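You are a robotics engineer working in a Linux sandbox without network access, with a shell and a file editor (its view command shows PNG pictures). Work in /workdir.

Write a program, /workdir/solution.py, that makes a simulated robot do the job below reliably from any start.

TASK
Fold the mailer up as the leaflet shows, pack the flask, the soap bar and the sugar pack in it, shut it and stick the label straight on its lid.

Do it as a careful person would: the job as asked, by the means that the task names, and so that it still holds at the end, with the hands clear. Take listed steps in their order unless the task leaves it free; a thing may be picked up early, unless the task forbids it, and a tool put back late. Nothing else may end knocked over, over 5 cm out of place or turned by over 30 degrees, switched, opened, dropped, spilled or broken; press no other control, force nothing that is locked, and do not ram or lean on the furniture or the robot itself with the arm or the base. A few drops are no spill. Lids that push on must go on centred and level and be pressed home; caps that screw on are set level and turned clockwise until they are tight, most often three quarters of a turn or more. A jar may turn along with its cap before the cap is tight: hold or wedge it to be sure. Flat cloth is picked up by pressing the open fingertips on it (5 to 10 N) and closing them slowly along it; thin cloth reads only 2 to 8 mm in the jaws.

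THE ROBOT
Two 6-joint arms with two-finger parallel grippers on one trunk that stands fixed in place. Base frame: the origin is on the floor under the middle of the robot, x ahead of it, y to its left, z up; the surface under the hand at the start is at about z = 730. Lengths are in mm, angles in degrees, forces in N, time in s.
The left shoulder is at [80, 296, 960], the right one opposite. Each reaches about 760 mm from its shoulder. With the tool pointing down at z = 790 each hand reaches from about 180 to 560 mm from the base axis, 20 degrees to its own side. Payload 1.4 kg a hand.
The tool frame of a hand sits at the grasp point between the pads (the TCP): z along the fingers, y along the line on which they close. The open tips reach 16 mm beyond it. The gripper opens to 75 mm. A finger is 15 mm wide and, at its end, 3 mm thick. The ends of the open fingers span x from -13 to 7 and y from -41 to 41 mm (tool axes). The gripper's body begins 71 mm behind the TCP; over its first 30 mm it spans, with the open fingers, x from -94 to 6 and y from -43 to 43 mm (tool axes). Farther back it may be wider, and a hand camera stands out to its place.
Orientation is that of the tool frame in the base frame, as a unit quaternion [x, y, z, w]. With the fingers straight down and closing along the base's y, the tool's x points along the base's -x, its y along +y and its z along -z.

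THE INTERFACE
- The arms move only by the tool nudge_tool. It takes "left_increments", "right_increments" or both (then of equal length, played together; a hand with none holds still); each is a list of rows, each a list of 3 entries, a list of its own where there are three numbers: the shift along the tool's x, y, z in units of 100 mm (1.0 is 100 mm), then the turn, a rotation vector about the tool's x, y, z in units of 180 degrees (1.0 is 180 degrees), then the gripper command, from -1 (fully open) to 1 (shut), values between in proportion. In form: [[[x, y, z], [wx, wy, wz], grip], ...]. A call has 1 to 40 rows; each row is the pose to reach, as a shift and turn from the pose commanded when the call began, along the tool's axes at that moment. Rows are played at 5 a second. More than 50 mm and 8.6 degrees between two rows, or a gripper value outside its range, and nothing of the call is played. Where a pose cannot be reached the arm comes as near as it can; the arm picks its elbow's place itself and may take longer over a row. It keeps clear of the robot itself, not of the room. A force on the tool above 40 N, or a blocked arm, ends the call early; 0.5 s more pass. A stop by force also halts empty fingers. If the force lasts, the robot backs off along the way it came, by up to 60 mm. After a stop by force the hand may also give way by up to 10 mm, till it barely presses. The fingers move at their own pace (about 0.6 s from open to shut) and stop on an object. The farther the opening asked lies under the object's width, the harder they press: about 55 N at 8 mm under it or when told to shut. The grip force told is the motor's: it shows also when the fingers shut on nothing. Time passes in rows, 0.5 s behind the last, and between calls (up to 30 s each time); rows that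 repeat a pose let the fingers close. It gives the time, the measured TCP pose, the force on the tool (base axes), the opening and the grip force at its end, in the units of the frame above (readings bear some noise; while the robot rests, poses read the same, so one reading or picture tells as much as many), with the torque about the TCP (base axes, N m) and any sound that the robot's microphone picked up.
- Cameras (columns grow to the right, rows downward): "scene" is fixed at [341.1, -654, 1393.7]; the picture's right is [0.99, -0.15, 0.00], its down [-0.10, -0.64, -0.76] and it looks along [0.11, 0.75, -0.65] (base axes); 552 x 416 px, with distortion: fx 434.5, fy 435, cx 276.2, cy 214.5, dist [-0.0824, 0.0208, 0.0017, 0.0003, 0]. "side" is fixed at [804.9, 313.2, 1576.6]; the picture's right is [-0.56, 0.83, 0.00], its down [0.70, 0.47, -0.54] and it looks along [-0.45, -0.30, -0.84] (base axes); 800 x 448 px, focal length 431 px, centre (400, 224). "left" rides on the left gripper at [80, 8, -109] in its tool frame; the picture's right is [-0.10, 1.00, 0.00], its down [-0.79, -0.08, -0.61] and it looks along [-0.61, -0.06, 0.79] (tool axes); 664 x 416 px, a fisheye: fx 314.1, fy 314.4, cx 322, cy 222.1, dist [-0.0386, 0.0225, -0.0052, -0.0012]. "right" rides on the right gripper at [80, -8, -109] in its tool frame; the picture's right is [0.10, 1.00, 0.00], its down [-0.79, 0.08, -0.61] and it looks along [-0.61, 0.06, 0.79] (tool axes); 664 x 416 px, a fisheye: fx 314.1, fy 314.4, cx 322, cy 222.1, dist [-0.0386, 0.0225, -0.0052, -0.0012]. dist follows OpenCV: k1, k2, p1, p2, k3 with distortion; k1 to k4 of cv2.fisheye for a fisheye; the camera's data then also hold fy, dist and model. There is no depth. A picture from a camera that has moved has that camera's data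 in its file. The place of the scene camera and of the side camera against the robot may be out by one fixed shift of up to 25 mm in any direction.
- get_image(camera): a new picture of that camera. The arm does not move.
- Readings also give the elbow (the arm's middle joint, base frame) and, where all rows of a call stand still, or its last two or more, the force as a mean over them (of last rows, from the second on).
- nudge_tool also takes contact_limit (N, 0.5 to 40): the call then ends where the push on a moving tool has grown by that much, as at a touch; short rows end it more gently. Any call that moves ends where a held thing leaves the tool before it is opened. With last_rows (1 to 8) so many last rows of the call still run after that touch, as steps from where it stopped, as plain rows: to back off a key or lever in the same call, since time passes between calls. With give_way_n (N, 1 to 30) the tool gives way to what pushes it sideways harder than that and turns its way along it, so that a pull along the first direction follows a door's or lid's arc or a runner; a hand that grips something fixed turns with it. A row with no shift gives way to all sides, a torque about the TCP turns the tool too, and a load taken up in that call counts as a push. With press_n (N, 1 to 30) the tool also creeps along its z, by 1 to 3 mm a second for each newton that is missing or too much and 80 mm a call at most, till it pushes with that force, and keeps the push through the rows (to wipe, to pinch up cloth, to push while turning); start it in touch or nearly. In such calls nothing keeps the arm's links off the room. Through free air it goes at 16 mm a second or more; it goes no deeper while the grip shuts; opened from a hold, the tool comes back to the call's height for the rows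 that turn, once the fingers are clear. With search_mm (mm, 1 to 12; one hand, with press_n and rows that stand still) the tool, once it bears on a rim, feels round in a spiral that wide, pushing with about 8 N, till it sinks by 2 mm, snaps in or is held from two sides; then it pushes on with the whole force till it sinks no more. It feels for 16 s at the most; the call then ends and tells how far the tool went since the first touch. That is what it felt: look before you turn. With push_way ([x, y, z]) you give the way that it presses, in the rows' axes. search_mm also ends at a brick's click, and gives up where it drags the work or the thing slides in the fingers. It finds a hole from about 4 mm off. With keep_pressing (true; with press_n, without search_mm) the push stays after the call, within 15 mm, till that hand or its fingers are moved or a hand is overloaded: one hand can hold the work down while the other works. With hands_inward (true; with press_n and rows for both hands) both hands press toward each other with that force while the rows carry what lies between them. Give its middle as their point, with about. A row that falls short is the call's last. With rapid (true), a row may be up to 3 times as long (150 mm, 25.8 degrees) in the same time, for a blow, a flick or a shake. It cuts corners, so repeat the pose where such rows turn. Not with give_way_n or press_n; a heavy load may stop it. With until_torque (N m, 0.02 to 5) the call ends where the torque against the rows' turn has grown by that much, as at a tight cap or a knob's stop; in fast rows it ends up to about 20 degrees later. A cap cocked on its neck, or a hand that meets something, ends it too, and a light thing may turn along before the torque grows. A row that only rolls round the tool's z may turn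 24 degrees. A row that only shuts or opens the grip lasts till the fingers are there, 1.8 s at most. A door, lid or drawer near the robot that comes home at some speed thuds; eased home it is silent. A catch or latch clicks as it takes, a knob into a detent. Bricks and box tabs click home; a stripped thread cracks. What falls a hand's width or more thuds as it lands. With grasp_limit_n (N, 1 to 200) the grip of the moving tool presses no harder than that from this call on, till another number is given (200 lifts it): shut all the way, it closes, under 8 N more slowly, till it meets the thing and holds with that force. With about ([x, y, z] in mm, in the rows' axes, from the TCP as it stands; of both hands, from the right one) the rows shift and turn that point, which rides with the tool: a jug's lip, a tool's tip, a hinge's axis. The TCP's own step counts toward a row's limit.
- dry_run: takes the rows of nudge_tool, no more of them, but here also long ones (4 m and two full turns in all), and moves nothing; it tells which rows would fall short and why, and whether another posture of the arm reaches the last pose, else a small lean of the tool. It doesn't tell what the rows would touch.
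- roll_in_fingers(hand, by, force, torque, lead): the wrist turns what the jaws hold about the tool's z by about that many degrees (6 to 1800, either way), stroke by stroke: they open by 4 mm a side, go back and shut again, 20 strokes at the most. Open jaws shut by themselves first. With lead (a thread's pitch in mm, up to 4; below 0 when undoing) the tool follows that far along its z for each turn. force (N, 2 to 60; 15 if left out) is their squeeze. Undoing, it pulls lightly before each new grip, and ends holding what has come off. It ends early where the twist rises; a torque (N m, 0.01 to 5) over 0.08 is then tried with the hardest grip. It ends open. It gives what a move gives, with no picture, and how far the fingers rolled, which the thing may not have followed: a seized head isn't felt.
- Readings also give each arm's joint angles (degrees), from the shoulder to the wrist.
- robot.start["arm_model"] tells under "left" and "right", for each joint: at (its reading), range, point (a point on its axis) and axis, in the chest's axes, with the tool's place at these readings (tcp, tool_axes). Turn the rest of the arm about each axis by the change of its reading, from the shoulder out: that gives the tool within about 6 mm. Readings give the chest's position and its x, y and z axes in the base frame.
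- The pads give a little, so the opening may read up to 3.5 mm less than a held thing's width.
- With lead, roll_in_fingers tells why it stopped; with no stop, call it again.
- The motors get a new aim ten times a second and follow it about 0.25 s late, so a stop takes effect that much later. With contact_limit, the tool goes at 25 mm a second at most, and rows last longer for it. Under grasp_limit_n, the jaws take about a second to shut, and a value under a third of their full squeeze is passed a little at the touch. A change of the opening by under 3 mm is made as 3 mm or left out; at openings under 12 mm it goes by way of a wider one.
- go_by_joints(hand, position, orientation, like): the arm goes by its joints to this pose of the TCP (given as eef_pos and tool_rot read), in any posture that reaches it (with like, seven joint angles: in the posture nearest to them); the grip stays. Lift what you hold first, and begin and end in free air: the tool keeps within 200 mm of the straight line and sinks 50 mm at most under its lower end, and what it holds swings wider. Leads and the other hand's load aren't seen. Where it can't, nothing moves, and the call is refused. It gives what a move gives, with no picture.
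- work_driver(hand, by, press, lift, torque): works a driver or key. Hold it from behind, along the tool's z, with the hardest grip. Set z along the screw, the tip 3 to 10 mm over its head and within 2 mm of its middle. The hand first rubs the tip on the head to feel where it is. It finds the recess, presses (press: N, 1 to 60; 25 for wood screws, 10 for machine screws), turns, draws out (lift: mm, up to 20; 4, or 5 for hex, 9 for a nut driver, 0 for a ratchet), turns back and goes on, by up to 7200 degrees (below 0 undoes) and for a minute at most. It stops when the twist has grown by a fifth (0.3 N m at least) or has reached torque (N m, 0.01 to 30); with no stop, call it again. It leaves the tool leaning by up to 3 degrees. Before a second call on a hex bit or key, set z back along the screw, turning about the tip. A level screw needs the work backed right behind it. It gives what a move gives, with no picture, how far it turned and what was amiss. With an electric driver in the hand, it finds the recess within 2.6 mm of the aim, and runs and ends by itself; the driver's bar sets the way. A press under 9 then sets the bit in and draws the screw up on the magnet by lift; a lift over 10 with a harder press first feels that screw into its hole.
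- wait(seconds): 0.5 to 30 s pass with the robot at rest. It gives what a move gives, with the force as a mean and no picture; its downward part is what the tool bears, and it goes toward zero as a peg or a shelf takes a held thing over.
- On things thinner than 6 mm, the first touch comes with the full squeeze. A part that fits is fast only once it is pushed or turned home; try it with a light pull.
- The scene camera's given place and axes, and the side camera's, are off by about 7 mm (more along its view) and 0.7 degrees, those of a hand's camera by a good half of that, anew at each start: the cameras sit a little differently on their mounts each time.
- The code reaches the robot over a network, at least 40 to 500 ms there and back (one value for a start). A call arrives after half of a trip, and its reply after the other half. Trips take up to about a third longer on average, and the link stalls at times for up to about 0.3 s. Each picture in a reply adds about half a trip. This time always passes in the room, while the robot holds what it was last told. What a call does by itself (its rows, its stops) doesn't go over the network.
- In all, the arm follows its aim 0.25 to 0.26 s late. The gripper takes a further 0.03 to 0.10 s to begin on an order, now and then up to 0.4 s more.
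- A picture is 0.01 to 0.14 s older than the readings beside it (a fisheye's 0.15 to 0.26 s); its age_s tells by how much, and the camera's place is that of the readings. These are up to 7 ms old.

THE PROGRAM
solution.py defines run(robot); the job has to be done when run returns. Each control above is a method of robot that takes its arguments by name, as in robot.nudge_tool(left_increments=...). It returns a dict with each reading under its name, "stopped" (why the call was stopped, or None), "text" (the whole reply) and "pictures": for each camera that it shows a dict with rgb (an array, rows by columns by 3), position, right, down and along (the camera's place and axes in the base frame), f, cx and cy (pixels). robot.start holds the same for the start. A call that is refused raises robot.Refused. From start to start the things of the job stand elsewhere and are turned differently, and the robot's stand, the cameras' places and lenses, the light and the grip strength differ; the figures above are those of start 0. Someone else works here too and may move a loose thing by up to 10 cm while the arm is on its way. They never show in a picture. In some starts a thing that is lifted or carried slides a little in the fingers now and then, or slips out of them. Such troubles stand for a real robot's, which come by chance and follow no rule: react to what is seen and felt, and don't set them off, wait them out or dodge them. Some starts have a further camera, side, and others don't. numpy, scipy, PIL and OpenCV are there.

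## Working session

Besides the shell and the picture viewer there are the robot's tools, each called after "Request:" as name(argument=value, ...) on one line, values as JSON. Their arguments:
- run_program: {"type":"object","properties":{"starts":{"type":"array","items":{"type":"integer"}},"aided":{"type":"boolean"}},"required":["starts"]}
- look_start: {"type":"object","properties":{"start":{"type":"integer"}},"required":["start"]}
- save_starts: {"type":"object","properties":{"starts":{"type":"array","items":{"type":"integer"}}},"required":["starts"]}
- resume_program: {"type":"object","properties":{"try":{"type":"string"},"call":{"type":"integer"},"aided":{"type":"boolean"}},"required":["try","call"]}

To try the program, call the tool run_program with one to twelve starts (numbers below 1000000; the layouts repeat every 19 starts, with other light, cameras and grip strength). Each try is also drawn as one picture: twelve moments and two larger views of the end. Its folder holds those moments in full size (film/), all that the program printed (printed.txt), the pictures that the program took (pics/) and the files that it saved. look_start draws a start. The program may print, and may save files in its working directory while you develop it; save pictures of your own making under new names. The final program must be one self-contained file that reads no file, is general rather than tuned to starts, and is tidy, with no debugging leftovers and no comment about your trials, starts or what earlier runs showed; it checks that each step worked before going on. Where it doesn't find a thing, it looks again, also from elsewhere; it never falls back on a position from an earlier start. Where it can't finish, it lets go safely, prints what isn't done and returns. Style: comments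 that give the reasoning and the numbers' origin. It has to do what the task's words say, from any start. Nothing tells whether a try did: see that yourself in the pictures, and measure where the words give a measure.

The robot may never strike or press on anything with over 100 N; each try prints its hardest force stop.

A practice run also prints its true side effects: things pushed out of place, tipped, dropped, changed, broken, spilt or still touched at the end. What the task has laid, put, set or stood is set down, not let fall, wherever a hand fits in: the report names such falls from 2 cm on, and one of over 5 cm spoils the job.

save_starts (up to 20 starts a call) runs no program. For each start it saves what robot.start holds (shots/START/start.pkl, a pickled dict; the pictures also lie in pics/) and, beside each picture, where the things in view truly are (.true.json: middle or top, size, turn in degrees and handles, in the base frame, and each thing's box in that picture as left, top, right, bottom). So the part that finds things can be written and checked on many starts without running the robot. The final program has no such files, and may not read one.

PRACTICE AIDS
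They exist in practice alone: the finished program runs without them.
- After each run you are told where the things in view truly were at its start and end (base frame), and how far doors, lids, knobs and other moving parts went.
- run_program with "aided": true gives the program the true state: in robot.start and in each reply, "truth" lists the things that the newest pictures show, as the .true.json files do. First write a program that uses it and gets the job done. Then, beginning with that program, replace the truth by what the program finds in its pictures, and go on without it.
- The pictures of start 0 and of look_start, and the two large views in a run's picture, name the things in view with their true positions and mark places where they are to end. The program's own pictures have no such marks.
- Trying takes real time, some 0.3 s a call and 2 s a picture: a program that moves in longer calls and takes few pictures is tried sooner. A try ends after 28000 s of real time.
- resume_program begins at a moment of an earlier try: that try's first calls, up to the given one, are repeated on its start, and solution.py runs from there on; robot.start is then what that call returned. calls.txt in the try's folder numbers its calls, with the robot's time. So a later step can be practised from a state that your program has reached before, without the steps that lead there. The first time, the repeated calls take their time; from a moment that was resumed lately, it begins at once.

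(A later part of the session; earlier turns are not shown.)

```bash
cd /workdir && cat src/fold.py
```

```text
# ---------------------------------------------------------------- folding

SIDES = {'left': -1, 'right': 1}        # the sign of the mailer's X
# A side's angles (outer wall, top strip, inner wall, front ear, back ear) when it is rolled, and when it has sprung open again.
ROLLED = (89.6, 80.4, 98.9, 89.5, 89.5)
SPRUNG = (52, 48, 66, 99, 92)


def side_angles(side, angles):
    return dict(zip([f'{side} {part}' for part in ('outer', 'top', 'inner', 'front ear', 'back ear')], angles))


def sprung(peak):
    """The angle at which a crease comes to rest after it has been folded this far (measured on this card)."""
    return max(0.62 * (peak - 14), 0)


class Folder(Bot):
    """The steps that fold the blank."""

    def at(self, p, R, point=TIP):
        """The hand's pose with this point of the tool at p; p and R are in the mailer's frame."""
        return self.tracker.M @ pose(p, R) @ pose(-np.asarray(point, float))

    def dwell(self):
        """A crease takes its full set in about ten seconds."""
        self.read(self.robot.wait(seconds=12))

    def against(self, name, angles, spot, R):
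        """The pose in which the shut fingers just touch a panel's outer face, their tips at this spot of it."""
        P = panel_poses(self.tracker.M, {**self.tracker.angles, **angles})[name]
        T = pose(apply(P, [*spot, 0]), self.tracker.M[:3, :3] @ R) @ pose(-TIP)
        points = apply(inv(P) @ T, both(FINGER, 0))
        return pose(-points[inside(PANELS[name].outline, points), 2].max() * P[:3, 2]) @ T

    # ------------------------------------------------------------ one hand folds a panel that lies on the table

    def prise_pose(self, name, along, way, pitch, behind, tilt, opening, height=2):
        """The inner fingertip on the parent panel, `behind` the crease, with the hand tilted about it."""
        panel = PANELS[name]
        R = upright(np.degrees(np.arctan2(*way * panel.axis[1::-1])), pitch, way * tilt)
        tip = [5 if pitch else 0, -np.sign(R[:, 1] @ panel.out) * opening / 2, 16]
        return self.at(panel.at * [1, 1, 0] - behind * panel.out + along * panel.axis + height * UP, R, tip), tip

    def prise_plan(self, name, peak, tilt, tighter=0):
        """Where the inner finger stands, and the steps of one pass: tilt, jaw opening there, and how much less is asked."""
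        panel, rest = PANELS[name], max(self.tracker.angles[name], 0)
        length = ((panel.outline - panel.at[:2]) @ panel.out[:2]).max()
        # The jaws open 75 mm; 5 mm are left beside the edge. The panel stops where its edge meets the inner pad.
        behind = max(min(70 - length * cos(rest), length * cos(180 - peak + tilt) / cos(tilt) + 3), 7)
        peak = min(peak, 180 + tilt - np.degrees(np.arccos(behind * cos(tilt) / length)))
        shut = (CARD + behind * sin(peak)) / sin(180 - peak + tilt)
        edge, high = behind + length * cos(rest), length * sin(rest)
        # Under about 36 degrees to the jaws' line the edge sticks to the pad and is lifted by the tilt alone;
        # beyond that it slides up the pad as the jaws close.
        if rest > 36:
            # The tilt comes before the closing: near the crease the outer tip would need so much force that the inner one slid.
            wide = behind * cos(tilt) + np.sqrt(max((0.7 * length) ** 2 - (behind * sin(tilt)) ** 2, 0))
            steps = [(0, min(edge, behind + 14), 0), (tilt, wide, 0), (tilt, shut, 0)]
        else:
            rise = min(high + behind * sin(tilt), length)
            slant = np.degrees(np.arcsin(rise / length))
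            # The squeeze makes the inner finger slide. It must not get past the crease, or the whole blank is lifted.
            squeeze = 18 if rest > 12 else behind - 1 + tighter
            steps = [(0 if rest > 8 else -3, edge, min(squeeze, 18)), (tilt, behind * cos(tilt) + length * cos(slant) - 2, min(squeeze, 14))]
            if slant > 38 and peak > tilt + slant:
                steps.append((tilt, shut, 0))
            else:
                peak = tilt + slant
        return behind, steps, peak

    # Tilt and pitch of the hand, and the best rating that they get: with less of either it takes more passes.
    PRISES = {(45, 30): 1, (38, 30): 0.45, (38, 15): 0.35, (30, 30): 0.3, (30, 15): 0.2, (30, 0): 0.1}

    def prise_options(self, name):
        middle = (PANELS[name].outline @ PANELS[name].axis[:2]).mean()
        alongs = {'front': (55, -55, 85, -85, 28, -28), 'left inner': (0, 8, -8), 'right inner': (0, 8, -8)}
        return [(hand, along, way, pitch, tilt) for tilt, pitch in self.PRISES
                for hand in (HANDS[::-1] if 'right' in name else HANDS)
                for along in alongs.get(name, [np.sign(middle) * 86]) for way in (1, -1)]

    def rate_prise(self, name, peak, card, hand, along, way, pitch, tilt):
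        worth = self.PRISES[tilt, pitch]
        if worth <= self.to_beat:
            return worth
        behind, steps, _ = self.prise_plan(name, peak, tilt)
        keys = []
        for angle, width, height in ((0, 75, 2), (*steps[-1][:2], 2), (0, 75, 80)):
            T, tip = self.prise_pose(name, along, way, pitch, behind, angle, width, height)
            keys.append((T, width, tip if height == 2 else None))
        return min(worth, self.rate(hand, keys, cards=[card] * 3))

    def prise(self, name, peak, tighter=0, outwards=0):
        """One pass: press the parent panel with one fingertip and bring the panel up with the other finger."""
        card = self.card({name: 0})
        hand, along, way, pitch, tilt = self.choose(
            self.prise_options(name), lambda *option: self.rate_prise(name, peak, card, *option), f'the {name} panel')
        behind, steps, peak = self.prise_plan(name, peak, tilt, tighter)
        press = PRESS * (1.4 if name == 'front' and self.tracker.angles[name] < 12 else 1)      # a long crease, not yet broken

        def place(*state):
            return self.prise_pose(name, along, way, pitch, behind - outwards, *state)

        self.park(other(hand))
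        self.approach(hand, lambda: place(0, 75, 80)[0], 75)
        T, tip = place(steps[0][0], 75)
        self.creep(hand, T, 36 * UP)
        self.go(hand, T, push=press, point=tip)
        for k, (angle, width, squeeze) in enumerate(steps):
            T, tip = place(angle, width)
            self.go(hand, T, opening=[width - squeeze], push=press, point=tip, grasp_limit_n=14,
                    speed=10 if squeeze and k else 5, hold=1 if k else 5)
        self.dwell()
        T, tip = place(tilt / 2, 75)
        self.go(hand, place(tilt, max(width, 50))[0], T, opening=[max(width, 50), 75], push=PRESS / 2, point=tip, speed=8, hold=0)
        self.go(hand, place(10, 75, 10)[0], place(0, 75, 80)[0])
        self.look(hand, moved=8, changed={name: sprung(peak)})

    def fold_flat(self, name, least, peak):
        """Fold a panel, pass by pass, till it stays at the least angle or more. After a pass in vain
        the jaws close further or less far, and the fingers stand further out or in (mm)."""
        variants = [(0, 0), (3, 2), (-2, 0), (5, -3), (1, 4), (12, 0)]
        for _ in range(12):
            before = self.tracker.angles[name]
            if before >= least:
                return
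            self.prise(name, peak, *variants[0])
            if self.tracker.angles[name] < max(before + 3, 5):
                variants.append(variants.pop(0))
            elif self.tracker.angles[name] > 12:
                variants.sort(key=any)
        raise Failure(f'the {name} panel does not stay up')

    # ------------------------------------------------------------ pinching a panel that stands

    def pinch_pose(self, name, spot, heading, flip, angles=None):
        """The pads on this spot of a panel, with the fingers pointing along this heading in the flat blank.
        Flip (1 or -1) picks the side of the camera."""
        P = panel_poses(self.tracker.M, {**self.tracker.angles, **(angles or {})})[name]
        y, z = np.array([0, 0, flip]), np.array([cos(heading), sin(heading), 0])
        return P @ pose([*spot, CARD / 2], np.array([np.cross(y, z), y, z]).T) @ pose([0, 0, -8])

    def pinch(self, hand, place, opening=40, force=55, back=65, aside=0, push=None):
        """Close the jaws on card at the pose that place() gives once the hand has had a look.
        For card that leans, they come in this far aside, along the mailer's X."""
        self.approach(hand, lambda: place() @ pose([0, 0, -back]), opening)
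        T = place()
        self.creep(hand, pose(aside * self.tracker.M[:3, 0]) @ T, -50 * T[:3, 2])
        if push is not None:
            self.go(hand, T, push=push / 3)
        self.go(hand, T, opening=[0], grasp_limit_n=force, speed=10, hold=4, push=push)
        self.check_hold(hand)

    def check_hold(self, hand):
        self.check(self.arms[hand].width > 1, f'the {hand} hand has no hold on the card')

    def let_go(self, hand, opening=35, back=65, up=0):
        T = self.here(hand)
        if self.arms[hand].push.any():
            self.go(hand, T)
        self.go(hand, T, opening=[opening], speed=10)
        self.go(hand, pose(up * UP) @ T @ pose([0, 0, -back]))

    def hold_front(self, holders, places, site=None):
        """Hold the front wall, and by it the mailer, with one of these hands, so far towards its own end.
        The hold has to fit at the site as well, if one is given. Returns the hand."""
        move = np.eye(4) if site is None else site @ inv(self.tracker.M)

        def place(hand, X, pitch):
            s = SIDES[hand]
            return self.pinch_pose('front', (s * X, -104), 90 + s * pitch, -s, {'front': max(self.tracker.angles['front'], 83)})

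        def rating(*option):
            T = place(*option)
            return self.rate(option[0], [(T, 40), (T @ pose([0, 0, -65]), 40), (move @ T, 35)], cards=[card, card, None])

        card = self.card()
        option = self.choose([(hand, X, pitch) for pitch in (34, 26, 18) for hand in holders for X in places], rating, 'the front wall')
        self.park(other(option[0]))
        self.pinch(option[0], lambda: place(*option))
        return option[0]

    def hold_ear(self, site):
        """Hold the blank by a back ear that stands, in a way that fits at the site as well. Returns the hand."""
        move, card = site @ inv(self.tracker.M), self.card()

        def place(hand, side, slant, flip):
            s = SIDES[side]
            return self.pinch_pose(side + ' back ear', (s * 136, 86), 90 + s * (90 + slant), flip * s)

        def rating(*option):
            T = place(*option)
            return self.rate(option[0], [(A @ T @ pose([0, 0, -back]), 40) for A in (np.eye(4), move) for back in (0, 65)],
                             cards=[card, card, None, None])

        options = [(hand, side, slant, flip) for flip in (1, -1) for slant in (0, -25, 25) for side in HANDS
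                   for hand in (side, other(side)) if self.tracker.angles[side + ' back ear'] > 70]
        if not options:
            raise Failure('the flat blank offers no hold')
        option = self.choose(options, rating, 'a back ear')
        self.park(other(option[0]))
        self.pinch(option[0], lambda: place(*option))
        return option[0]

    def fold_front_ear(self, side):
        """The shut fingers sweep the ear round. The wall is held, or it would tip inwards and jam the ear on the floor."""
        name, s = side + ' front ear', SIDES[side]

        def path(bearing, pitch, lean):
            R = rot('x', -lean) @ upright(-90 + s * bearing, pitch)
            return [self.against(name, {name: angle}, (s * 136, -98), R) for angle in (-25, 0, 25, 50, 75, 100, 125, 155, 185)]

        def rating(*option):
            poses = path(*option)
            return self.rate(side, [(T, 0) for T in poses[::2] + [pose(45 * UP) @ poses[0]]], self.posture(other(side)))

        option = self.choose([(bearing, pitch, lean) for lean in (0, 10) for pitch in (30, 15) for bearing in (90, 60, 120, 30)],
                             rating, f'the {name}')
        self.approach(side, lambda: pose(45 * UP) @ path(*option)[0], 0)
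        poses = path(*option)
        self.go(side, poses[0], hold=0)
        self.go(side, *poses[1:], speed=8, hold=15)
        self.go(side, *poses[-2:1:-1], pose(50 * UP) @ poses[2], speed=12)
        self.look(side, moved=3, changed={name: sprung(173)}, spread=3)

    def swing_side(self, side, opening, start, *stops):
        """Pinch a side's inner wall and lead the side through these stops: the pads' distance from the flat blank's middle,
        and the angles of outer wall, top strip and inner wall. Start gives the first one from the angles at rest."""
        s = SIDES[side]

        def place(pitch, X, *angles):
            return self.pinch_pose(side + ' inner', (s * X, 0), 90 + s * (90 - pitch), s, side_angles(side, angles))

        def first():
            return start(*[self.tracker.angles[name] for name in side_angles(side, range(3))])

        def rating(pitch):
            T = place(pitch, *first())
            keys = [(T @ pose([0, 0, -80]), opening), (T, opening)] + [(place(pitch, *stop), 3) for stop in stops]
            return self.rate(side, keys, self.posture(other(side)))

        pitch, = self.choose([(10,), (18,), (25,), (0,), (34,)], rating, f'the {side} side')
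        self.pinch(side, lambda: place(pitch, *first()), opening, 200, 80)
        last = first()
        for stop in stops:
            self.go(side, *[place(pitch, *row) for row in np.linspace(last, stop, 6)[1:]], speed=8, hold=8,
                    push=-5 * UP if stop[1] < 10 else None)
            last = stop
        self.let_go(side, min(opening, 44), 80)

    def raise_side(self, side):
        """Swing a side up once, so that a finger can get under it."""
        self.swing_side(side, 36, lambda *rest: (210, *rest), (210, 95, 0, 5), (210, 45, 0, 10))
        self.look(side, moved=4, changed=side_angles(side, (37, 0, 38)), spread=3, otherwise=side_angles(side, (0, 0, 65)))

    def break_top(self, side):
        """Break the crease of the narrow top strip, which else stays straight while the soft one beside it takes the bend,
        and the tabs miss their slots. The pads cover the inner wall, the strip and 6 mm more; the table backs the outer wall."""
        self.swing_side(side, 56, lambda outer, top, inner: (168, outer, top + 0.55 * inner, 0),
                        (170, 4, 105, 0), (171, 85, 30, 0), (171, 45, 45, 0))
        self.look(side, moved=4, changed=side_angles(side, (30, 52, 19)), spread=3, otherwise=side_angles(side, (24, 1, 59)))

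    def raise_back(self, holder, site):
        """Swing the back wall up by its standing ears. A wrist turns through only half of the way, and the lid's
        weight would tip the blank if it were let go, so the hands take turns. The holder stays."""
        for hand, start, end in ((other(holder), 0, 52), (holder, 46, 89)):
            s, name = SIDES[hand], hand + ' back ear'
< truncated lines 270-277 >
...            self.posture(other(hand)), [self.card(), self.card(), self.card({'back': end})])

            grip = self.choose([(start + more, ear) for ear in (90, 86) for more in (0, -5, 5, -10)], rating, f'the {name}', -1)
            self.pinch(hand, lambda: place(*grip, self.tracker.angles['back']), 36, aside=s * 45 * cos(self.tracker.angles[name]))
            if hand == holder:
                self.let_go(other(hand), 25, 45, 25)
            M, now = self.tracker.M, self.tracker.angles['back']
            goal = site if hand == holder else M
            self.go(hand, *[between(M, goal, t) @ inv(M) @ place(*grip, now + t * (end - now)) for t in np.linspace(0, 1, 7)[1:]],
                    speed=8, push=-2 * UP)
            self.tracker.put(goal)
            self.look('scene', moved=10, changed={'back': end - 1, name: grip[1]}, spread=1.5)

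    def side_pose(self, side, Y, Z, pitch):
        """The jaws astride the box's side, with their tips at this place."""
        return self.at([SIDES[side] * 100, Y, Z], upright(-90, pitch))

    def hold_back_ear(self, side):
        """Take over the back wall by this ear. The fingertips stand on the floor and keep the box from sliding."""
        def rating(pitch):
            T = self.side_pose(side, 16, 6, pitch)
            return self.rate(side, [(T @ pose([0, 0, -90]), 36), (T, 36)], self.posture(other(side)), [self.card()] * 2)

        pitch, = self.choose([(35,), (30,), (25,)], rating, f'the {side} back ear', -1)
        self.pinch(side, lambda: self.side_pose(side, 16, 6, pitch), 36, back=90, aside=-6 * SIDES[side], push=-10 * UP)
        self.let_go(other(side), 30, 40, 40)

    def hold_side(self, side):
        """Hold the box down by a side that is rolled."""
        def rating(*option):
            T = self.side_pose(side, *option)
            return self.rate(side, [(T @ pose([0, 0, -65]), 36), (T, 36, TIP)], cards=[self.card()] * 2)

        option = self.choose([(5, 25, 30), (-5, 25, 20), (10, 30, 35)], rating, f'the rolled {side} side')
        self.park(other(side))
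        self.pinch(side, lambda: self.side_pose(side, *option), 36)

    def draw_down(self, side, Y):
        """Take an ear's end higher up and push it down to the floor, which draws its wall upright."""
        (pitch,), _ = self.best([(35,), (30,), (25,), (20,), (15,)], lambda pitch: self.rate(
            side, [(self.side_pose(side, Y, 19, pitch), 26, TIP)], self.posture(other(side)), [self.card()]))
        self.go(side, self.arms[side].true_pose())
        self.go(side, self.here(side), self.side_pose(side, Y, 26, pitch), opening=[26, 26], speed=8)
        self.go(side, self.here(side), opening=[0], speed=10, grasp_limit_n=25, hold=4)
        self.go(side, self.side_pose(side, Y, 19, pitch), push=-16 * UP, hold=6)

    # ------------------------------------------------------------ rolling a side

    # The two fingertips' way, as distance from the box's middle and height. The leading one stays on the middle of the
    # inner wall, leads it over the ears and folds it down; the other gets under the outer wall and pushes it upright.
    # They rise a little at the end, which keeps the tabs from jamming on the floor short of their slots.
    ROLL = (((183, 59), (215, 13)), ((128, 60), (160, 14)), ((118.5, 67.5), (146, 28)), ((108, 77), (134, 40)), ((87, 85), (117, 46)),
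            ((71, 82), (101, 44)), ((61, 64), (102, 34)), ((66, 37), (106, 28)), ((85, 30), (106, 29)), ((99.9, 35), (100, 35)))

    def roll_path(self, side, pitch, Y):
        s, keys = SIDES[side], []
        for lead, trail in self.ROLL:
            across = np.subtract(trail, lead)
            lean = 90 - np.degrees(np.arctan2(across[0], -across[1]))
            X, Z = lead + across / 2
            keys.append((self.at([s * X, Y, Z], upright(-90, pitch, -s * lean)), float(np.linalg.norm(across))))
        return keys

    def roll(self, side):
        def rating(*option):
            keys = self.roll_path(side, *option)
            return self.rate(side, [keys[k] for k in (1, 5, 7, 9)], self.posture(other(side)), [None] * 2 + [self.card({side + ' outer': 90})] * 2)

        option = self.choose([(30, -5), (20, -20), (35, 5)], rating, f'the {side} side', -1)
        self.approach(side, lambda: self.roll_path(side, *option)[0][0] @ pose([0, 0, -25]), 75)
        for T, opening in self.roll_path(side, *option):
            self.go(side, T, opening=[opening], speed=6, grasp_limit_n=200, hold=2 if opening > 5 else 5)
        for lower in (10, 18):
            if self.arms[side].width > 11.5:
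                self.go(side, pose(-lower * UP) @ T, pose((12 - lower) * UP) @ T, opening=[26, 0], speed=4, hold=5)
        self.check(7.5 < self.arms[side].width < 18, f'the {side} inner wall has not come down')     # three layers of card
        self.tracker.loosen(2, side_angles(side, ROLLED), 1)

    def press_tabs(self, side, forces, clicks):
        """Push down, harder step by step, till so many tabs have clicked."""
        T = self.here(side)
        try:
            for force in forces:
                if self.clicks < clicks:
                    self.go(side, T, push=-force * UP, hold=5)
            self.go(side, self.arms[side].true_pose())
        except Stopped:     # the arm can push no harder in this posture
            self.anchor(side)

    def seat(self, side, clicks):
        """Hold a rolled side just so loosely that the card can slide, and drag its tabs down."""
        self.go(side, self.here(side), opening=[7.5], hold=5)
        self.press_tabs(side, (8, 14, 19, 24), clicks)

    def close_side(self, side):
        """Roll a side while the other hand holds the box, and again if it springs open. An ear whose wall leans out by over
        6 degrees holds the top strip up; a holder that has the other side's ears then draws both walls upright."""
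        holder, clicks = other(side), self.clicks + 2
        for _ in range(3):
            try:
                self.go(holder, self.here(holder), push=-10 * UP)
                self.roll(side)
                T = self.here(side)
                self.seat(side, clicks)
                if self.clicks < clicks and self.tracker.angles[holder + ' outer'] < 75:
                    self.go(side, self.here(side), T, T, opening=[14, 14, 5.5], speed=5, hold=5)       # clamps the ears meanwhile
                    for Y in (-16, 20):
                        self.draw_down(holder, Y)
                    self.seat(side, clicks)
            except Failure as trouble:
                print(f'Trouble with rolling the {side} side: {trouble}')
                self.anchor(side)
            self.let_go(side, 30, 40, 45)
            self.look(side, moved=4, changed=side_angles(side, ROLLED), spread=1, otherwise=side_angles(side, SPRUNG))
            if self.clicks >= clicks or self.tracker.angles[side + ' outer'] > 75:
                self.tracker.loosen(0, {**side_angles(side, ROLLED), 'front': 88}, 1.5)
                return
        raise Failure(f'the {side} side does not stay rolled')

    def press_home(self, side):
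        """Press on a rolled side's ridge with the shut fingers."""
        def place(R, Z=66):
            return self.at([SIDES[side] * 99, -4, Z], R)

        def rating(hand, R):
            return self.rate(hand, [(place(R), 0, TIP), (place(R, 120), 0)], cards=[self.card()] * 2)

        hand, R = self.choose([(hand, rot('x', lean) @ upright(bearing)) for hand in (side, other(side))
                               for lean in (8, 15) for bearing in (0, 180)], rating, f'the {side} ridge')
        self.park(other(hand))
        self.approach(hand, lambda: place(R, 120), 0)
        self.creep(hand, place(R), 36 * UP)
        self.press_tabs(hand, (8, 12, 16, 20, 25, 30), min(self.clicks + 2, 4))
        self.go(hand, place(R, 120))

    # ------------------------------------------------------------ the lid

    def lid_pose(self, spot, heading, flip, ahead=0):
        """As pinch_pose on the lid, but with the tips at the spot and the jaws' middle this far ahead of the card."""
        return self.pinch_pose('lid', spot, heading, flip) @ pose([0, flip * ahead, -8])

    def hold_lid(self, hand):
        """Pinch across a flat wing's crease, below the reach of the tuck flap."""
        s = SIDES[hand]

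        def place(height, slope, flip):
            return self.lid_pose((s * 74, height), 90 + s * (90 + slope), flip)

        def rating(*option):
            return self.rate(hand, [(place(*option) @ pose([0, 0, -85]), 40), (place(*option), 40)], cards=[self.card()] * 2)

        option = self.choose([(160, 25, s), (168, 25, -s), (160, 15, s), (168, 40, -s)], rating, 'the lid')
        self.park(other(hand))
        self.pinch(hand, lambda: place(*option), back=85)

    # The front fingertip's way over a flap: how far beyond the crease and ahead of the lid it is (mm),
    # and its push in these two directions (N). The creases take about 0.3 and 0.1 N m.
    TUCK = ((70, 30, 0, 0), (38, 30, 0, 0), (25, 36, 0, 0), (10, 39, -2, 0), (0, 40, -4.5, 0), (-5, 40, -5.5, 0))
    WING = ((72, -18, 0, 0), (40, -18, 0, 0), (35, 20, -1.3, 2.2), (20, 35, -2.2, 1.3), (0, 40, -2.5, 0), (-20, 35, -2.2, -1.3), (-38, 35, 0, 0))

    def fold_flap(self, hand, name, grips, way, peak=None):
        """One finger pushes a flap over and the jaws slide astride the fold; closing, they bring it to the peak angle.
        A grip is the place along the crease, and the fingers' heading and flip."""
        panel, width, depth = PANELS[name], 44, 38

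        def place(along, heading, flip, beyond, ahead, opening=width):
            slope = abs(np.tan(np.radians(heading))) if 'wing' in name else 0      # a wing is too narrow to be crossed aslant
            spot = panel.at + beyond * panel.out + (along + slope * beyond) * np.abs(panel.axis)
            return self.lid_pose(spot[:2], heading, flip, ahead - opening / 2)

        def rating(*grip):
            return self.rate(hand, [(place(*grip, *way[k][:2]), width) for k in (0, 1, -1)], self.posture(other(hand)),
                             [self.card()] * 2 + [self.card({name: 140})])

        grip = self.choose(grips, rating, f'the {name}')
        self.approach(hand, lambda: place(*grip, *way[0][:2]), width)
        lid = panel_poses(self.tracker.M, self.tracker.angles)['lid'][:3, :3]
        for beyond, ahead, outwards, forwards in way[1:]:
            self.go(hand, place(*grip, beyond, ahead), speed=6, push=lid @ (outwards * panel.out + forwards * UP))
        if peak:
            shut = CARD + depth * np.tan(np.radians(180 - peak))
            self.go(hand, place(*grip, -depth, shut - CARD / 2, shut), opening=[shut], speed=5, grasp_limit_n=200, hold=4)
        self.dwell()
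        if peak:
            self.go(hand, place(*grip, -30, 65, 75), place(*grip, 25, 65, 75), opening=[75, 75], speed=8)
        else:
            self.go(hand, place(*grip, 20, 38), place(*grip, 60, 34), speed=8)

    def turn_tuck(self, hand):
        """A push from behind would move the soft arms sooner than this long crease, so the flap is first turned in a pinch."""
        s = SIDES[hand]

        def place(pitch, angle):
            return self.pinch_pose('tuck', (s * 50, 275), -90 - s * pitch, s, {'tuck': angle})

        def rating(pitch):
            return self.rate(hand, [(place(pitch, 0) @ pose([0, 0, -65]), 40), (place(pitch, 80), 3)], self.posture(other(hand)))

        pitch, = self.choose([(55,), (45,), (35,)], rating, 'the tuck flap')
        self.pinch(hand, lambda: place(pitch, self.tracker.angles['tuck']))
        self.go(hand, *[place(pitch, angle) for angle in np.linspace(self.tracker.angles['tuck'], 80, 5)[1:]], speed=8)
        self.dwell()
        self.go(hand, place(pitch, 62), place(pitch, 46), speed=8)
        self.let_go(hand)
        self.look(hand, moved=4, changed={'tuck': 46})

    def fold_tuck(self, hand):
        s = SIDES[hand]
        self.fold_flap(hand, 'tuck', [(s * 50, -90 - s * pitch, s) for pitch in (40, 50, 60)], self.TUCK)
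        self.look(hand, moved=4, changed={'tuck': 60, 'lid': 0})

    def fold_wing(self, side):
        s = SIDES[side]
        self.fold_flap(side, side + ' wing', [(Y, 90 + s * (90 + slope), flip * s) for Y, slope, flip in
                                              ((170, 10, 1), (175, 20, 1), (180, 33, 1), (180, 18, -1), (180, 33, -1))], self.WING, 162)
        self.look(side, moved=4, changed={side + ' wing': 94, 'lid': 0})

    # The angles of lid and tuck flap, the hand's lean towards the front, its opening, and its push to the back and upwards (N).
    NIP = ((12, 64, 0, 54, -0.7, -1), (23, 72, 0, 54, -0.3, -1.8), (24, 86, -4, 54, 1.2, -3.4), (21, 98, -8, 54, 2, -4.6),
           (18, 110, -12, 54, 2.7, -6), (18, 112, -12, 40, 2.7, -6))
    SHUT = ((20, 112, -12, 40, 0.8, -3.5), (32, 112, -2, 40, 1, -3), (45, 112, 11, 40, 1.1, -2.6), (58, 112, 24, 40, 1.2, -2.4),
            (68, 112, 32, 40, 1.2, -2.2))

    def shut(self, hand):
        """Only the tuck flap's spring keeps the lid shut, so it is folded no further than it must be to pass the front wall.
        One fingertip pushes it down, the jaws nip the fold, and so they lead it into the box."""
        s = SIDES[hand]

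        def place(pitch, lid, tuck, lean, opening):
            R = rot('x', lean) @ upright(-90 + s * 90, pitch)
            tip = [5, -np.sign(R[1, 1]) * opening / 2, 16]
            flap = panel_poses(np.eye(4), {'back': 90, 'lid': lid, 'tuck': tuck})['tuck']
            return self.at(apply(flap, [0, PANELS['tuck'].at[1] + 36, 0]), R, tip), opening, tip

        def first(pitch):
            return place(pitch, self.tracker.angles['lid'], self.tracker.angles['tuck'], 0, 54)[0]

        def rating(pitch):
            return self.rate(hand, [(pose(30 * UP) @ first(pitch), 54)] + [place(pitch, *step[:4])[:2] for step in self.SHUT[::2]])

        pitch, = self.choose([(20,), (30,), (40,), (50,)], rating, 'the lid')
        self.approach(hand, lambda: pose(30 * UP) @ first(pitch), 54)
        self.creep(hand, first(pitch), 30 * UP)
        for *state, back, up in self.NIP + self.SHUT:
            T, opening, tip = place(pitch, *state)
            self.go(hand, T, opening=[opening], speed=6, push=self.tracker.M[:3, :3] @ [0, back, up], point=tip, grasp_limit_n=200)
        for angle, lean, opening, force in ((70, 30, 60, 2.5), (73, -10, 60, 3), (90, -10, 60, 5), (90, -10, 60, 10)):
            R = rot('x', lean) @ upright(-90 + s * 90, pitch)
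            tip = [5, np.sign(R[1, 1]) * opening / 2, 16]
            lid = panel_poses(np.eye(4), {'back': 90, 'lid': angle})['lid']
            self.go(hand, self.at(apply(lid, [0, PANELS['tuck'].at[1] - 34, 0]), R, tip), opening=[opening], speed=6, push=-force * UP, point=tip)
        self.dwell()
        self.go(hand, self.here(hand))
        self.go(hand, pose(90 * UP) @ self.here(hand))
        self.look(hand, 'scene', moved=8, changed={'lid': 88, 'tuck': 89})
```

```bash
cd /workdir && cat src/bot.py; sed -n 266,280p src/fold.py
```

```text
# ---------------------------------------------------------------- moving

UP = np.array([0, 0, 1.0])
PRESS = -12.5 * UP      # N; with the card's friction of 0.35 it holds the blank against the creases' 3 N
LEVERS = (8, 8, 7, 5, 4, 2.5)       # about how far the hand moves (mm) for a degree of each joint


class Stopped(Failure):
    """The robot ended a move early."""


def other(hand):
    return HANDS[hand == 'left']


def span(a, b):
    """About how far the hand moves between two sets of joint angles."""
    return np.abs((b - a) * LEVERS).max()


def route(arm, start, end, free):
    """Stops in joint space with free legs between them: straight, or over the top, or else
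    where two trees of random steps meet that grow from both ends."""
    def moved(q, shift, turn=(0, 0, 0)):
        return arm.solve(pose(shift) @ arm.true_pose(q, 0) @ twist([0, 0, 0, *turn]))

    over = [[moved(q, by * UP) for q in ends] for by in (40, 90, 150) for ends in ([start], [end], [start, end])]
    for ways in [[]] + over:
        stops = [start, *ways, end]
        if all(arm.leeway(q) > 0 for q in ways) and all(map(free, stops, stops[1:])):
            return stops
    chance, trees = np.random.default_rng(0), ([[start]], [[end]])
    for k in range(1200):
        mine, theirs = trees[k % 2], trees[1 - k % 2]
        path = mine[chance.integers(len(mine))]
        q = moved(path[-1], chance.normal(25 * UP, 50), chance.normal(0, 12, 3))
        if arm.leeway(q) > 0 and free(path[-1], q):
            mine.append(path + [q])
            rest = min(theirs, key=lambda one: span(one[-1], q))
            if free(q, rest[-1]):
                return (mine[-1] + rest[::-1])[::-1 if k % 2 else 1]
    raise Failure(f'the {arm.hand} hand finds no free way')


class Bot:
    """Moves the hands along true poses, making up for the arms' errors, softness and friction."""
    to_beat = -np.inf       # while options are compared, a rating under this need not be worked out in full

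    def __init__(self, robot):
        self.robot = robot
        self.arms = {hand: Arm(robot.start, hand) for hand in HANDS}
        self.tracker = Tracker(self.arms)
        self.things = {}            # name: Block
        self.gains = {}             # each camera's white balance
        self.clicks = 0             # heard so far; each of the four tabs clicks home
        self.read(robot.start)

    def read(self, reply):
        self.reply = reply
        self.clicks += str(reply.get('heard')).count('click')
        for arm in self.arms.values():
            arm.take_reading(reply)

    def check(self, condition, trouble):
        if not condition:
            raise Failure(trouble)

    def anchor(self, hand):
        """Rows count from the robot's last command, which is not known at the start or after a stop.
        A move by the joints, to where the hand already is, sets it."""
        arm = self.arms[hand]
        T = arm.read_pose(arm.goal)
        self.robot.go_by_joints(hand=hand, position=T[:3, 3].tolist(), like=np.insert(arm.goal, 2, 0).tolist(),
                                orientation=Rotation.from_matrix(T[:3, :3]).as_quat().tolist())
        arm.told, arm.adrift = arm.goal, False
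        self.read(self.robot.wait(seconds=0.5))

    def picture(self, name, data=None):
        picture = Picture(name, data or self.robot.get_image(camera=name)['pictures'][name])
        if name in HANDS:
            picture.q, picture.way = self.arms[name].q, self.arms[name].way
        picture.T = self.tracker.camera(picture)[0]
        picture.colour = picture.rgb * self.gains.get(name, np.float32(1))
        picture.covered = np.zeros(picture.rgb.shape[:2], np.uint8)
        for arm in self.arms.values():
            draw_arm(picture.covered, picture, arm)
        return picture

    def glance(self, *names, moved=0, changed=None, spread=8, otherwise=None):
        """Take pictures and bring the mailer's state up to date. Returns how many edge points fit.
        Changed gives the angles at which creases should now stand, otherwise those at which a failure would leave them."""
        pictures = [self.picture(name) for name in names]
        self.tracker.loosen(moved, changed or {}, spread)
        return self.tracker.update(pictures, changed or (), otherwise)

    def look(self, *names, moved=2, **creases):
        """As glance; where the mailer is not as expected, all cameras search for it."""
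        self.check(self.glance(*names, moved=moved, **creases) or self.glance('scene', *HANDS, moved=20, **creases),
                   'the mailer cannot be made out')

    def send(self, hand, table, **options):
        """Play rows of commanded joint angles and opening, split where they pass the robot's 50 mm and 8.6 degrees."""
        arm = self.arms[hand]
        table = np.vstack([[*arm.told, arm.opening], table])
        poses = [arm.read_pose(row[:6]) for row in table]
        parts = [int(np.divide(gap(A, B), (45, 7.5)).max()) + 1 for A, B in zip(poses, poses[1:])]
        at = np.concatenate([i + np.arange(1, n + 1) / n for i, n in enumerate(parts)])
        table = np.array([np.interp([0, *at], np.arange(len(table)), column) for column in table.T]).T
        poses = [arm.read_pose(row[:6]) for row in table[:41]]
        steps = [untwist(inv(poses[0]) @ T) for T in poses]
        rows = [[(step[:3] / 100).tolist(), (step[3:] / 180).tolist(), 1 - row[6] / 37.5] for step, row in zip(steps, table)][1:]
        self.read(self.robot.nudge_tool(**{hand + '_increments': rows}, **options))
        stopped = self.reply['stopped'] or ''
        short = re.search(r'out of reach.*?row (\d+).*?short by ([\d.]+) mm', self.reply['text'])
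        number = re.search(r'row (\d+)', stopped) or short
        done = int(number[1]) if number else len(rows)
        arm.told, arm.opening = table[done, :6], float(table[done, 6])
        if stopped:
            idle = self.arms[other(hand)]
            kept = [*idle.told, idle.opening]
            for one in (arm, idle):
                one.told, one.adrift = one.q, True      # the robot now holds the poses that it has got to
            # Card that slides along the pads also counts as a thing that has left the tool.
            if len(arm.load) or 'left the tool' not in stopped:
                arm.goal, arm.push, idle.push = arm.q, np.zeros(6), np.zeros(6)
                raise Stopped(f'the {hand} hand was {stopped.split(";")[0]}')
            if idle.push.any():
                self.send(idle.hand, [kept])
            done -= 1
        elif short:
            # The robot has kept its command off its own body. That may cut a corner or weaken a push; more is a failure.
            share = min(float(short[2]) / (gap(*poses[done - 1:done + 1])[0] + 0.1), 1)
            arm.told, arm.adrift = arm.told + share * (table[done - 1, :6] - arm.told), True
            if float(short[2]) > (70 if arm.push.any() else 35):
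                arm.goal, arm.push = arm.q, np.zeros(6)
                raise Stopped(f'the {hand} hand would meet the robot itself')
        if done + 1 < len(table):
            self.send(hand, table[done + 1:], **options)

    def follow(self, hand, joints, openings, push=None, point=TIP, hold=2, **options):
        """Run through these joint angles, each command ahead by the joint's friction lag. The joints are
        springs, so a push (N, at this point of the tool) is made by commanding them further still."""
        arm = self.arms[hand]
        commands, reached = [], arm.q
        for k, q in enumerate(joints):
            way = np.clip((q - reached) / 0.15, -1, 1)
            reached = np.where(np.abs(way) == 1, q, reached)
            share = min((k + 1) / min(len(joints), 4), 1)
            wanted = np.zeros(6) if push is None else arm.give(q, np.asarray(push, float), point)
            command = q + way * np.where(way > 0, arm.lag[1], arm.lag[0]) + (1 - share) * arm.push + share * wanted
            commands.append(np.clip(command, arm.range[:, 0] + 0.5, arm.range[:, 1] - 0.5))
        arm.goal, arm.push = joints[-1], wanted
        table = np.c_[commands, np.clip(openings, 0, 75)]
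        self.send(hand, np.vstack([table] + [table[-1:]] * hold), **options)

    def here(self, hand):
        return self.arms[hand].true_pose(self.arms[hand].goal, 0)

    def go(self, hand, *path, opening=None, speed=20, **options):
        """Lead the hand through these poses in straight lines; speed is in mm per row (5 rows a second).
        The opening is one value, set at once, or a list with a value for each pose."""
        arm = self.arms[hand]
        path = [self.here(hand), *path]
        opening = arm.opening if opening is None else opening
        stops = [opening] * len(path) if np.isscalar(opening) else [arm.opening, *opening]
        joints, openings = [], []
        for A, B, a, b in zip(path, path[1:], stops, stops[1:]):
            length, angle = gap(A, B)
            count = int(max(length / speed, abs(b - a) / speed, angle / min(5, speed / 2))) + 1
            if len(path) == 2 and (arm.push.any() or options.get('push') is not None):
                count = max(count, 4)
            for t in np.arange(1, count + 1) / count:
                joints.append(arm.solve(between(A, B, t)))
                openings.append(a + t * (b - a))
        worst = min(joints, key=arm.leeway)
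        if arm.leeway(worst) < -2:
            raise Failure(f'the {hand} hand cannot reach that far (joints {worst.round()})')
        self.follow(hand, joints, openings, **options)

    def creep(self, hand, T, back):
        """Come to a pose in two equal legs from `back` away; the first shows how far each joint trails here."""
        arm = self.arms[hand]
        self.go(hand, pose(back) @ T, hold=0)
        before = arm.goal
        self.go(hand, pose(np.divide(back, 2)) @ T, speed=6)
        for j in np.flatnonzero(np.abs(arm.goal - before) > 0.4):
            forward = arm.goal[j] > before[j]
            arm.lag[int(forward), j] = np.clip((arm.told[j] - arm.q[j]) * (1 if forward else -1), 0.2, 2)
        self.go(hand, T, speed=6)

    # ------------------------------------------------------------ keeping clear

    def posture(self, hand, T=None, opening=None, tip=None):
        """An arm's balls, as commanded and as they truly are: now, or with its hand at T and, if a tip
        is given, pressing down with it."""
        arm = self.arms[hand]
        if T is None:
            return balls(arm, arm.told, arm.opening), placed(arm, arm.goal, arm.opening)[1]
        q = arm.solve(T, 0)
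        read, true = placed(arm, q, opening, T)
        return read if tip is None else balls(arm, q + arm.give(q, PRESS, tip), opening), true

    def spare(self, body, beside=None, card=None, touching=False, but=()):
        """The room (mm) that an arm has beyond what it needs: from the robot's stand, the table, the things
        on it, the other arm (beside) and the card (a k-d tree). Touching lets the fingers off the last and the table."""
        read, true = body
        free = true[2 * len(ROUGH_FINGER):] if touching else true
        room = [np.maximum(read[:, 0] - PLATFORM[0], read[:, 2] - PLATFORM[1]) - read[:, 3], free[:, 2] - free[:, 3] - TABLE - 8]
        room += [thing.distance(true[:, :3]) - true[:, 3] - 8 for name, thing in self.things.items() if name not in but]
        if beside is not None:
            room += [distance(read, beside[0]) - GUARD, distance(true, beside[1]) - 15]
        if card is not None:
            room.append(card.query(free[:, :3], distance_upper_bound=120)[0] - free[:, 3] - (4 if touching else 12))
        return min(np.min(r) for r in room)

    def card(self, angles=None, M=None):
        return cKDTree(card_points(self.tracker.M if M is None else M, {**self.tracker.angles, **(angles or {})}))

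    def clearance(self, M):
        """How far the card would be from feeder and leaflet, with the mailer at this pose."""
        points = card_points(M, self.tracker.angles)
        return min([np.inf] + [thing.distance(points).min() for name, thing in self.things.items() if name not in ITEMS])

    def rate(self, hand, keys, beside=None, cards=None, but=()):
        """How well a hand fits these poses and openings: 1 with room to spare, below 0 not at all."""
        arm = self.arms[hand]
        worst = min(1, *[(arm.leeway(arm.solve(key[0], 0)) - 1.5) / 10 for key in keys])
        for key, card in zip(keys, cards or [None] * len(keys)):
            if worst > self.to_beat:
                worst = min(worst, self.spare(self.posture(hand, *key), beside, card, True, but) / 15)
        return worst

    def best(self, options, rating):
        """The first option that rates well, or else the best one; and its rating."""
        outer, best, highest = self.to_beat, options[0], -np.inf
        for option in options:
            self.to_beat = highest
            score = rating(*option)
            if score > highest:
                best, highest = option, score
            if highest > 0.7:
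                break
        self.to_beat = outer
        return best, highest

    def choose(self, options, rating, what, least=-0.3):
        option, score = self.best(options, rating)
        self.check(score > least, f'no hand can get at {what}')
        return option

    def travel(self, hand, T, opening=None, speed=30):
        """Go to T through free air, by the joints, round whatever is in the way."""
        arm = self.arms[hand]
        if arm.adrift:
            self.anchor(hand)
        opening = arm.opening if opening is None else opening
        start, end = arm.goal, arm.solve(T)
        if arm.leeway(end) < -2:
            raise Failure(f'the {hand} hand cannot reach that far (joints {end.round()})')
        beside, card, wide = self.posture(other(hand)), self.card(), max(opening, arm.opening)

        def spare(q):
            return self.spare(placed(arm, q, wide), beside, card)

        def steps(a, b, size):
            return np.linspace(a, b, int(span(a, b) / size) + 2)[1:]

        def free(a, b):
            # Where the hand starts or ends close to something, the way must lead straight off it.
            return all(spare(q) > min(0, *[room + 0.2 * span(q, at) for at, room in ends]) - 2 for q in steps(a, b, 15))

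        ends = [(q, spare(q)) for q in (start, end)]
        stops = route(arm, start, end, free)
        joints = np.vstack([steps(a, b, speed) for a, b in zip(stops, stops[1:])])
        self.follow(hand, list(joints), [opening] * len(joints))

    def approach(self, hand, place, opening=None):
        """Travel to the pose that place() gives and have a look; once more if the mailer has moved meanwhile."""
        for _ in range(3):
            T = place()
            self.travel(hand, T, opening)
            self.look(hand)
            if gap(T, place())[0] < 15:
                return
        raise Failure('the mailer does not keep still')

    def park(self, hand):
        T = pose([310, 380 if hand == 'left' else -380, 970], DOWN)
        if gap(T, self.arms[hand].true_pose())[0] > 30:
            self.travel(hand, T)

    # ------------------------------------------------------------ getting one's bearings

    # Poses of the left hand (the right one's mirror them) from which it looks at the blank: x, y from the blank,
    # height, and bearing, pitch and lean. They work each joint through the range in which it is used later.
    VIEWS = ((330, 60, 210, 180, 0, 0), (450, 220, 150, 90, 25, 0), (330, 130, 140, 180, 10, 40), (340, 60, 130, 100, 25, 30),
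             (400, 40, 130, 220, -10, 0), (330, 90, 130, 180, 20, -20), (420, 200, 140, 80, 0, -20))

    def find_mailer(self):
        """Find the blank, and measure each arm's errors on it."""
        for hand in HANDS:
            self.park(hand)
        score, M = max((find_blank(self.picture(name)) for name in ('scene', *HANDS)), key=lambda found: found[0])
        if score < 0.3:
            raise Failure('the flat mailer is not to be seen')
        self.tracker.put(M)
        self.first_look('scene')
        for hand, s in zip(HANDS, (1, -1)):
            good = 0
            for x, y, z, bearing, pitch, lean in self.VIEWS:
                T = pose([x, s * (y + np.clip(s * self.tracker.M[1, 3], 0, 120)), TABLE + z], upright(s * bearing, pitch, s * lean))
                if self.rate(hand, [(T, 75)]) > 0:
                    self.travel(hand, T, 75)
                    good += bool(self.glance(hand) if good > 2 else self.first_look(hand))
            if good < 3:
                raise Failure(f'the {hand} camera does not make out the mailer')
            self.park(hand)

    def first_look(self, name):
        """A look from a camera whose place is so uncertain that the blank has to be searched for."""
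        picture = self.picture(name)
        score, M = find_blank(picture)
        off = gap(M, self.tracker.M) if score else (np.inf, 0)
        if off[0] < 120 and off[1] < 15:
            picture.T = self.tracker.M @ inv(M) @ picture.T
            self.gains[name] = white_balance(picture, card_points(self.tracker.M, {}))
            picture.colour = picture.rgb * self.gains[name]
        return self.tracker.observe(picture)
        """Swing the back wall up by its standing ears. A wrist turns through only half of the way, and the lid's
        weight would tip the blank if it were let go, so the hands take turns. The holder stays."""
        for hand, start, end in ((other(holder), 0, 52), (holder, 46, 89)):
            s, name = SIDES[hand], hand + ' back ear'

            def place(slant, ear, angle):
                return self.pinch_pose(name, (s * 138, 86), 90 + s * (90 + slant), s, {name: ear, 'back': angle})

            def rating(slant, ear):
                T = place(slant, ear, start)
                return self.rate(hand, [(T @ pose([0, 0, -65]), 30), (T, 30), (place(slant, ear, end), 3)],
                                 self.posture(other(hand)), [self.card(), self.card(), self.card({'back': end})])

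            grip = self.choose([(start + more, ear) for ear in (90, 86) for more in (0, -5, 5, -10)], rating, f'the {name}', -1)
            self.pinch(hand, lambda: place(*grip, self.tracker.angles['back']), 36, aside=s * 45 * cos(self.tracker.angles[name]))
```

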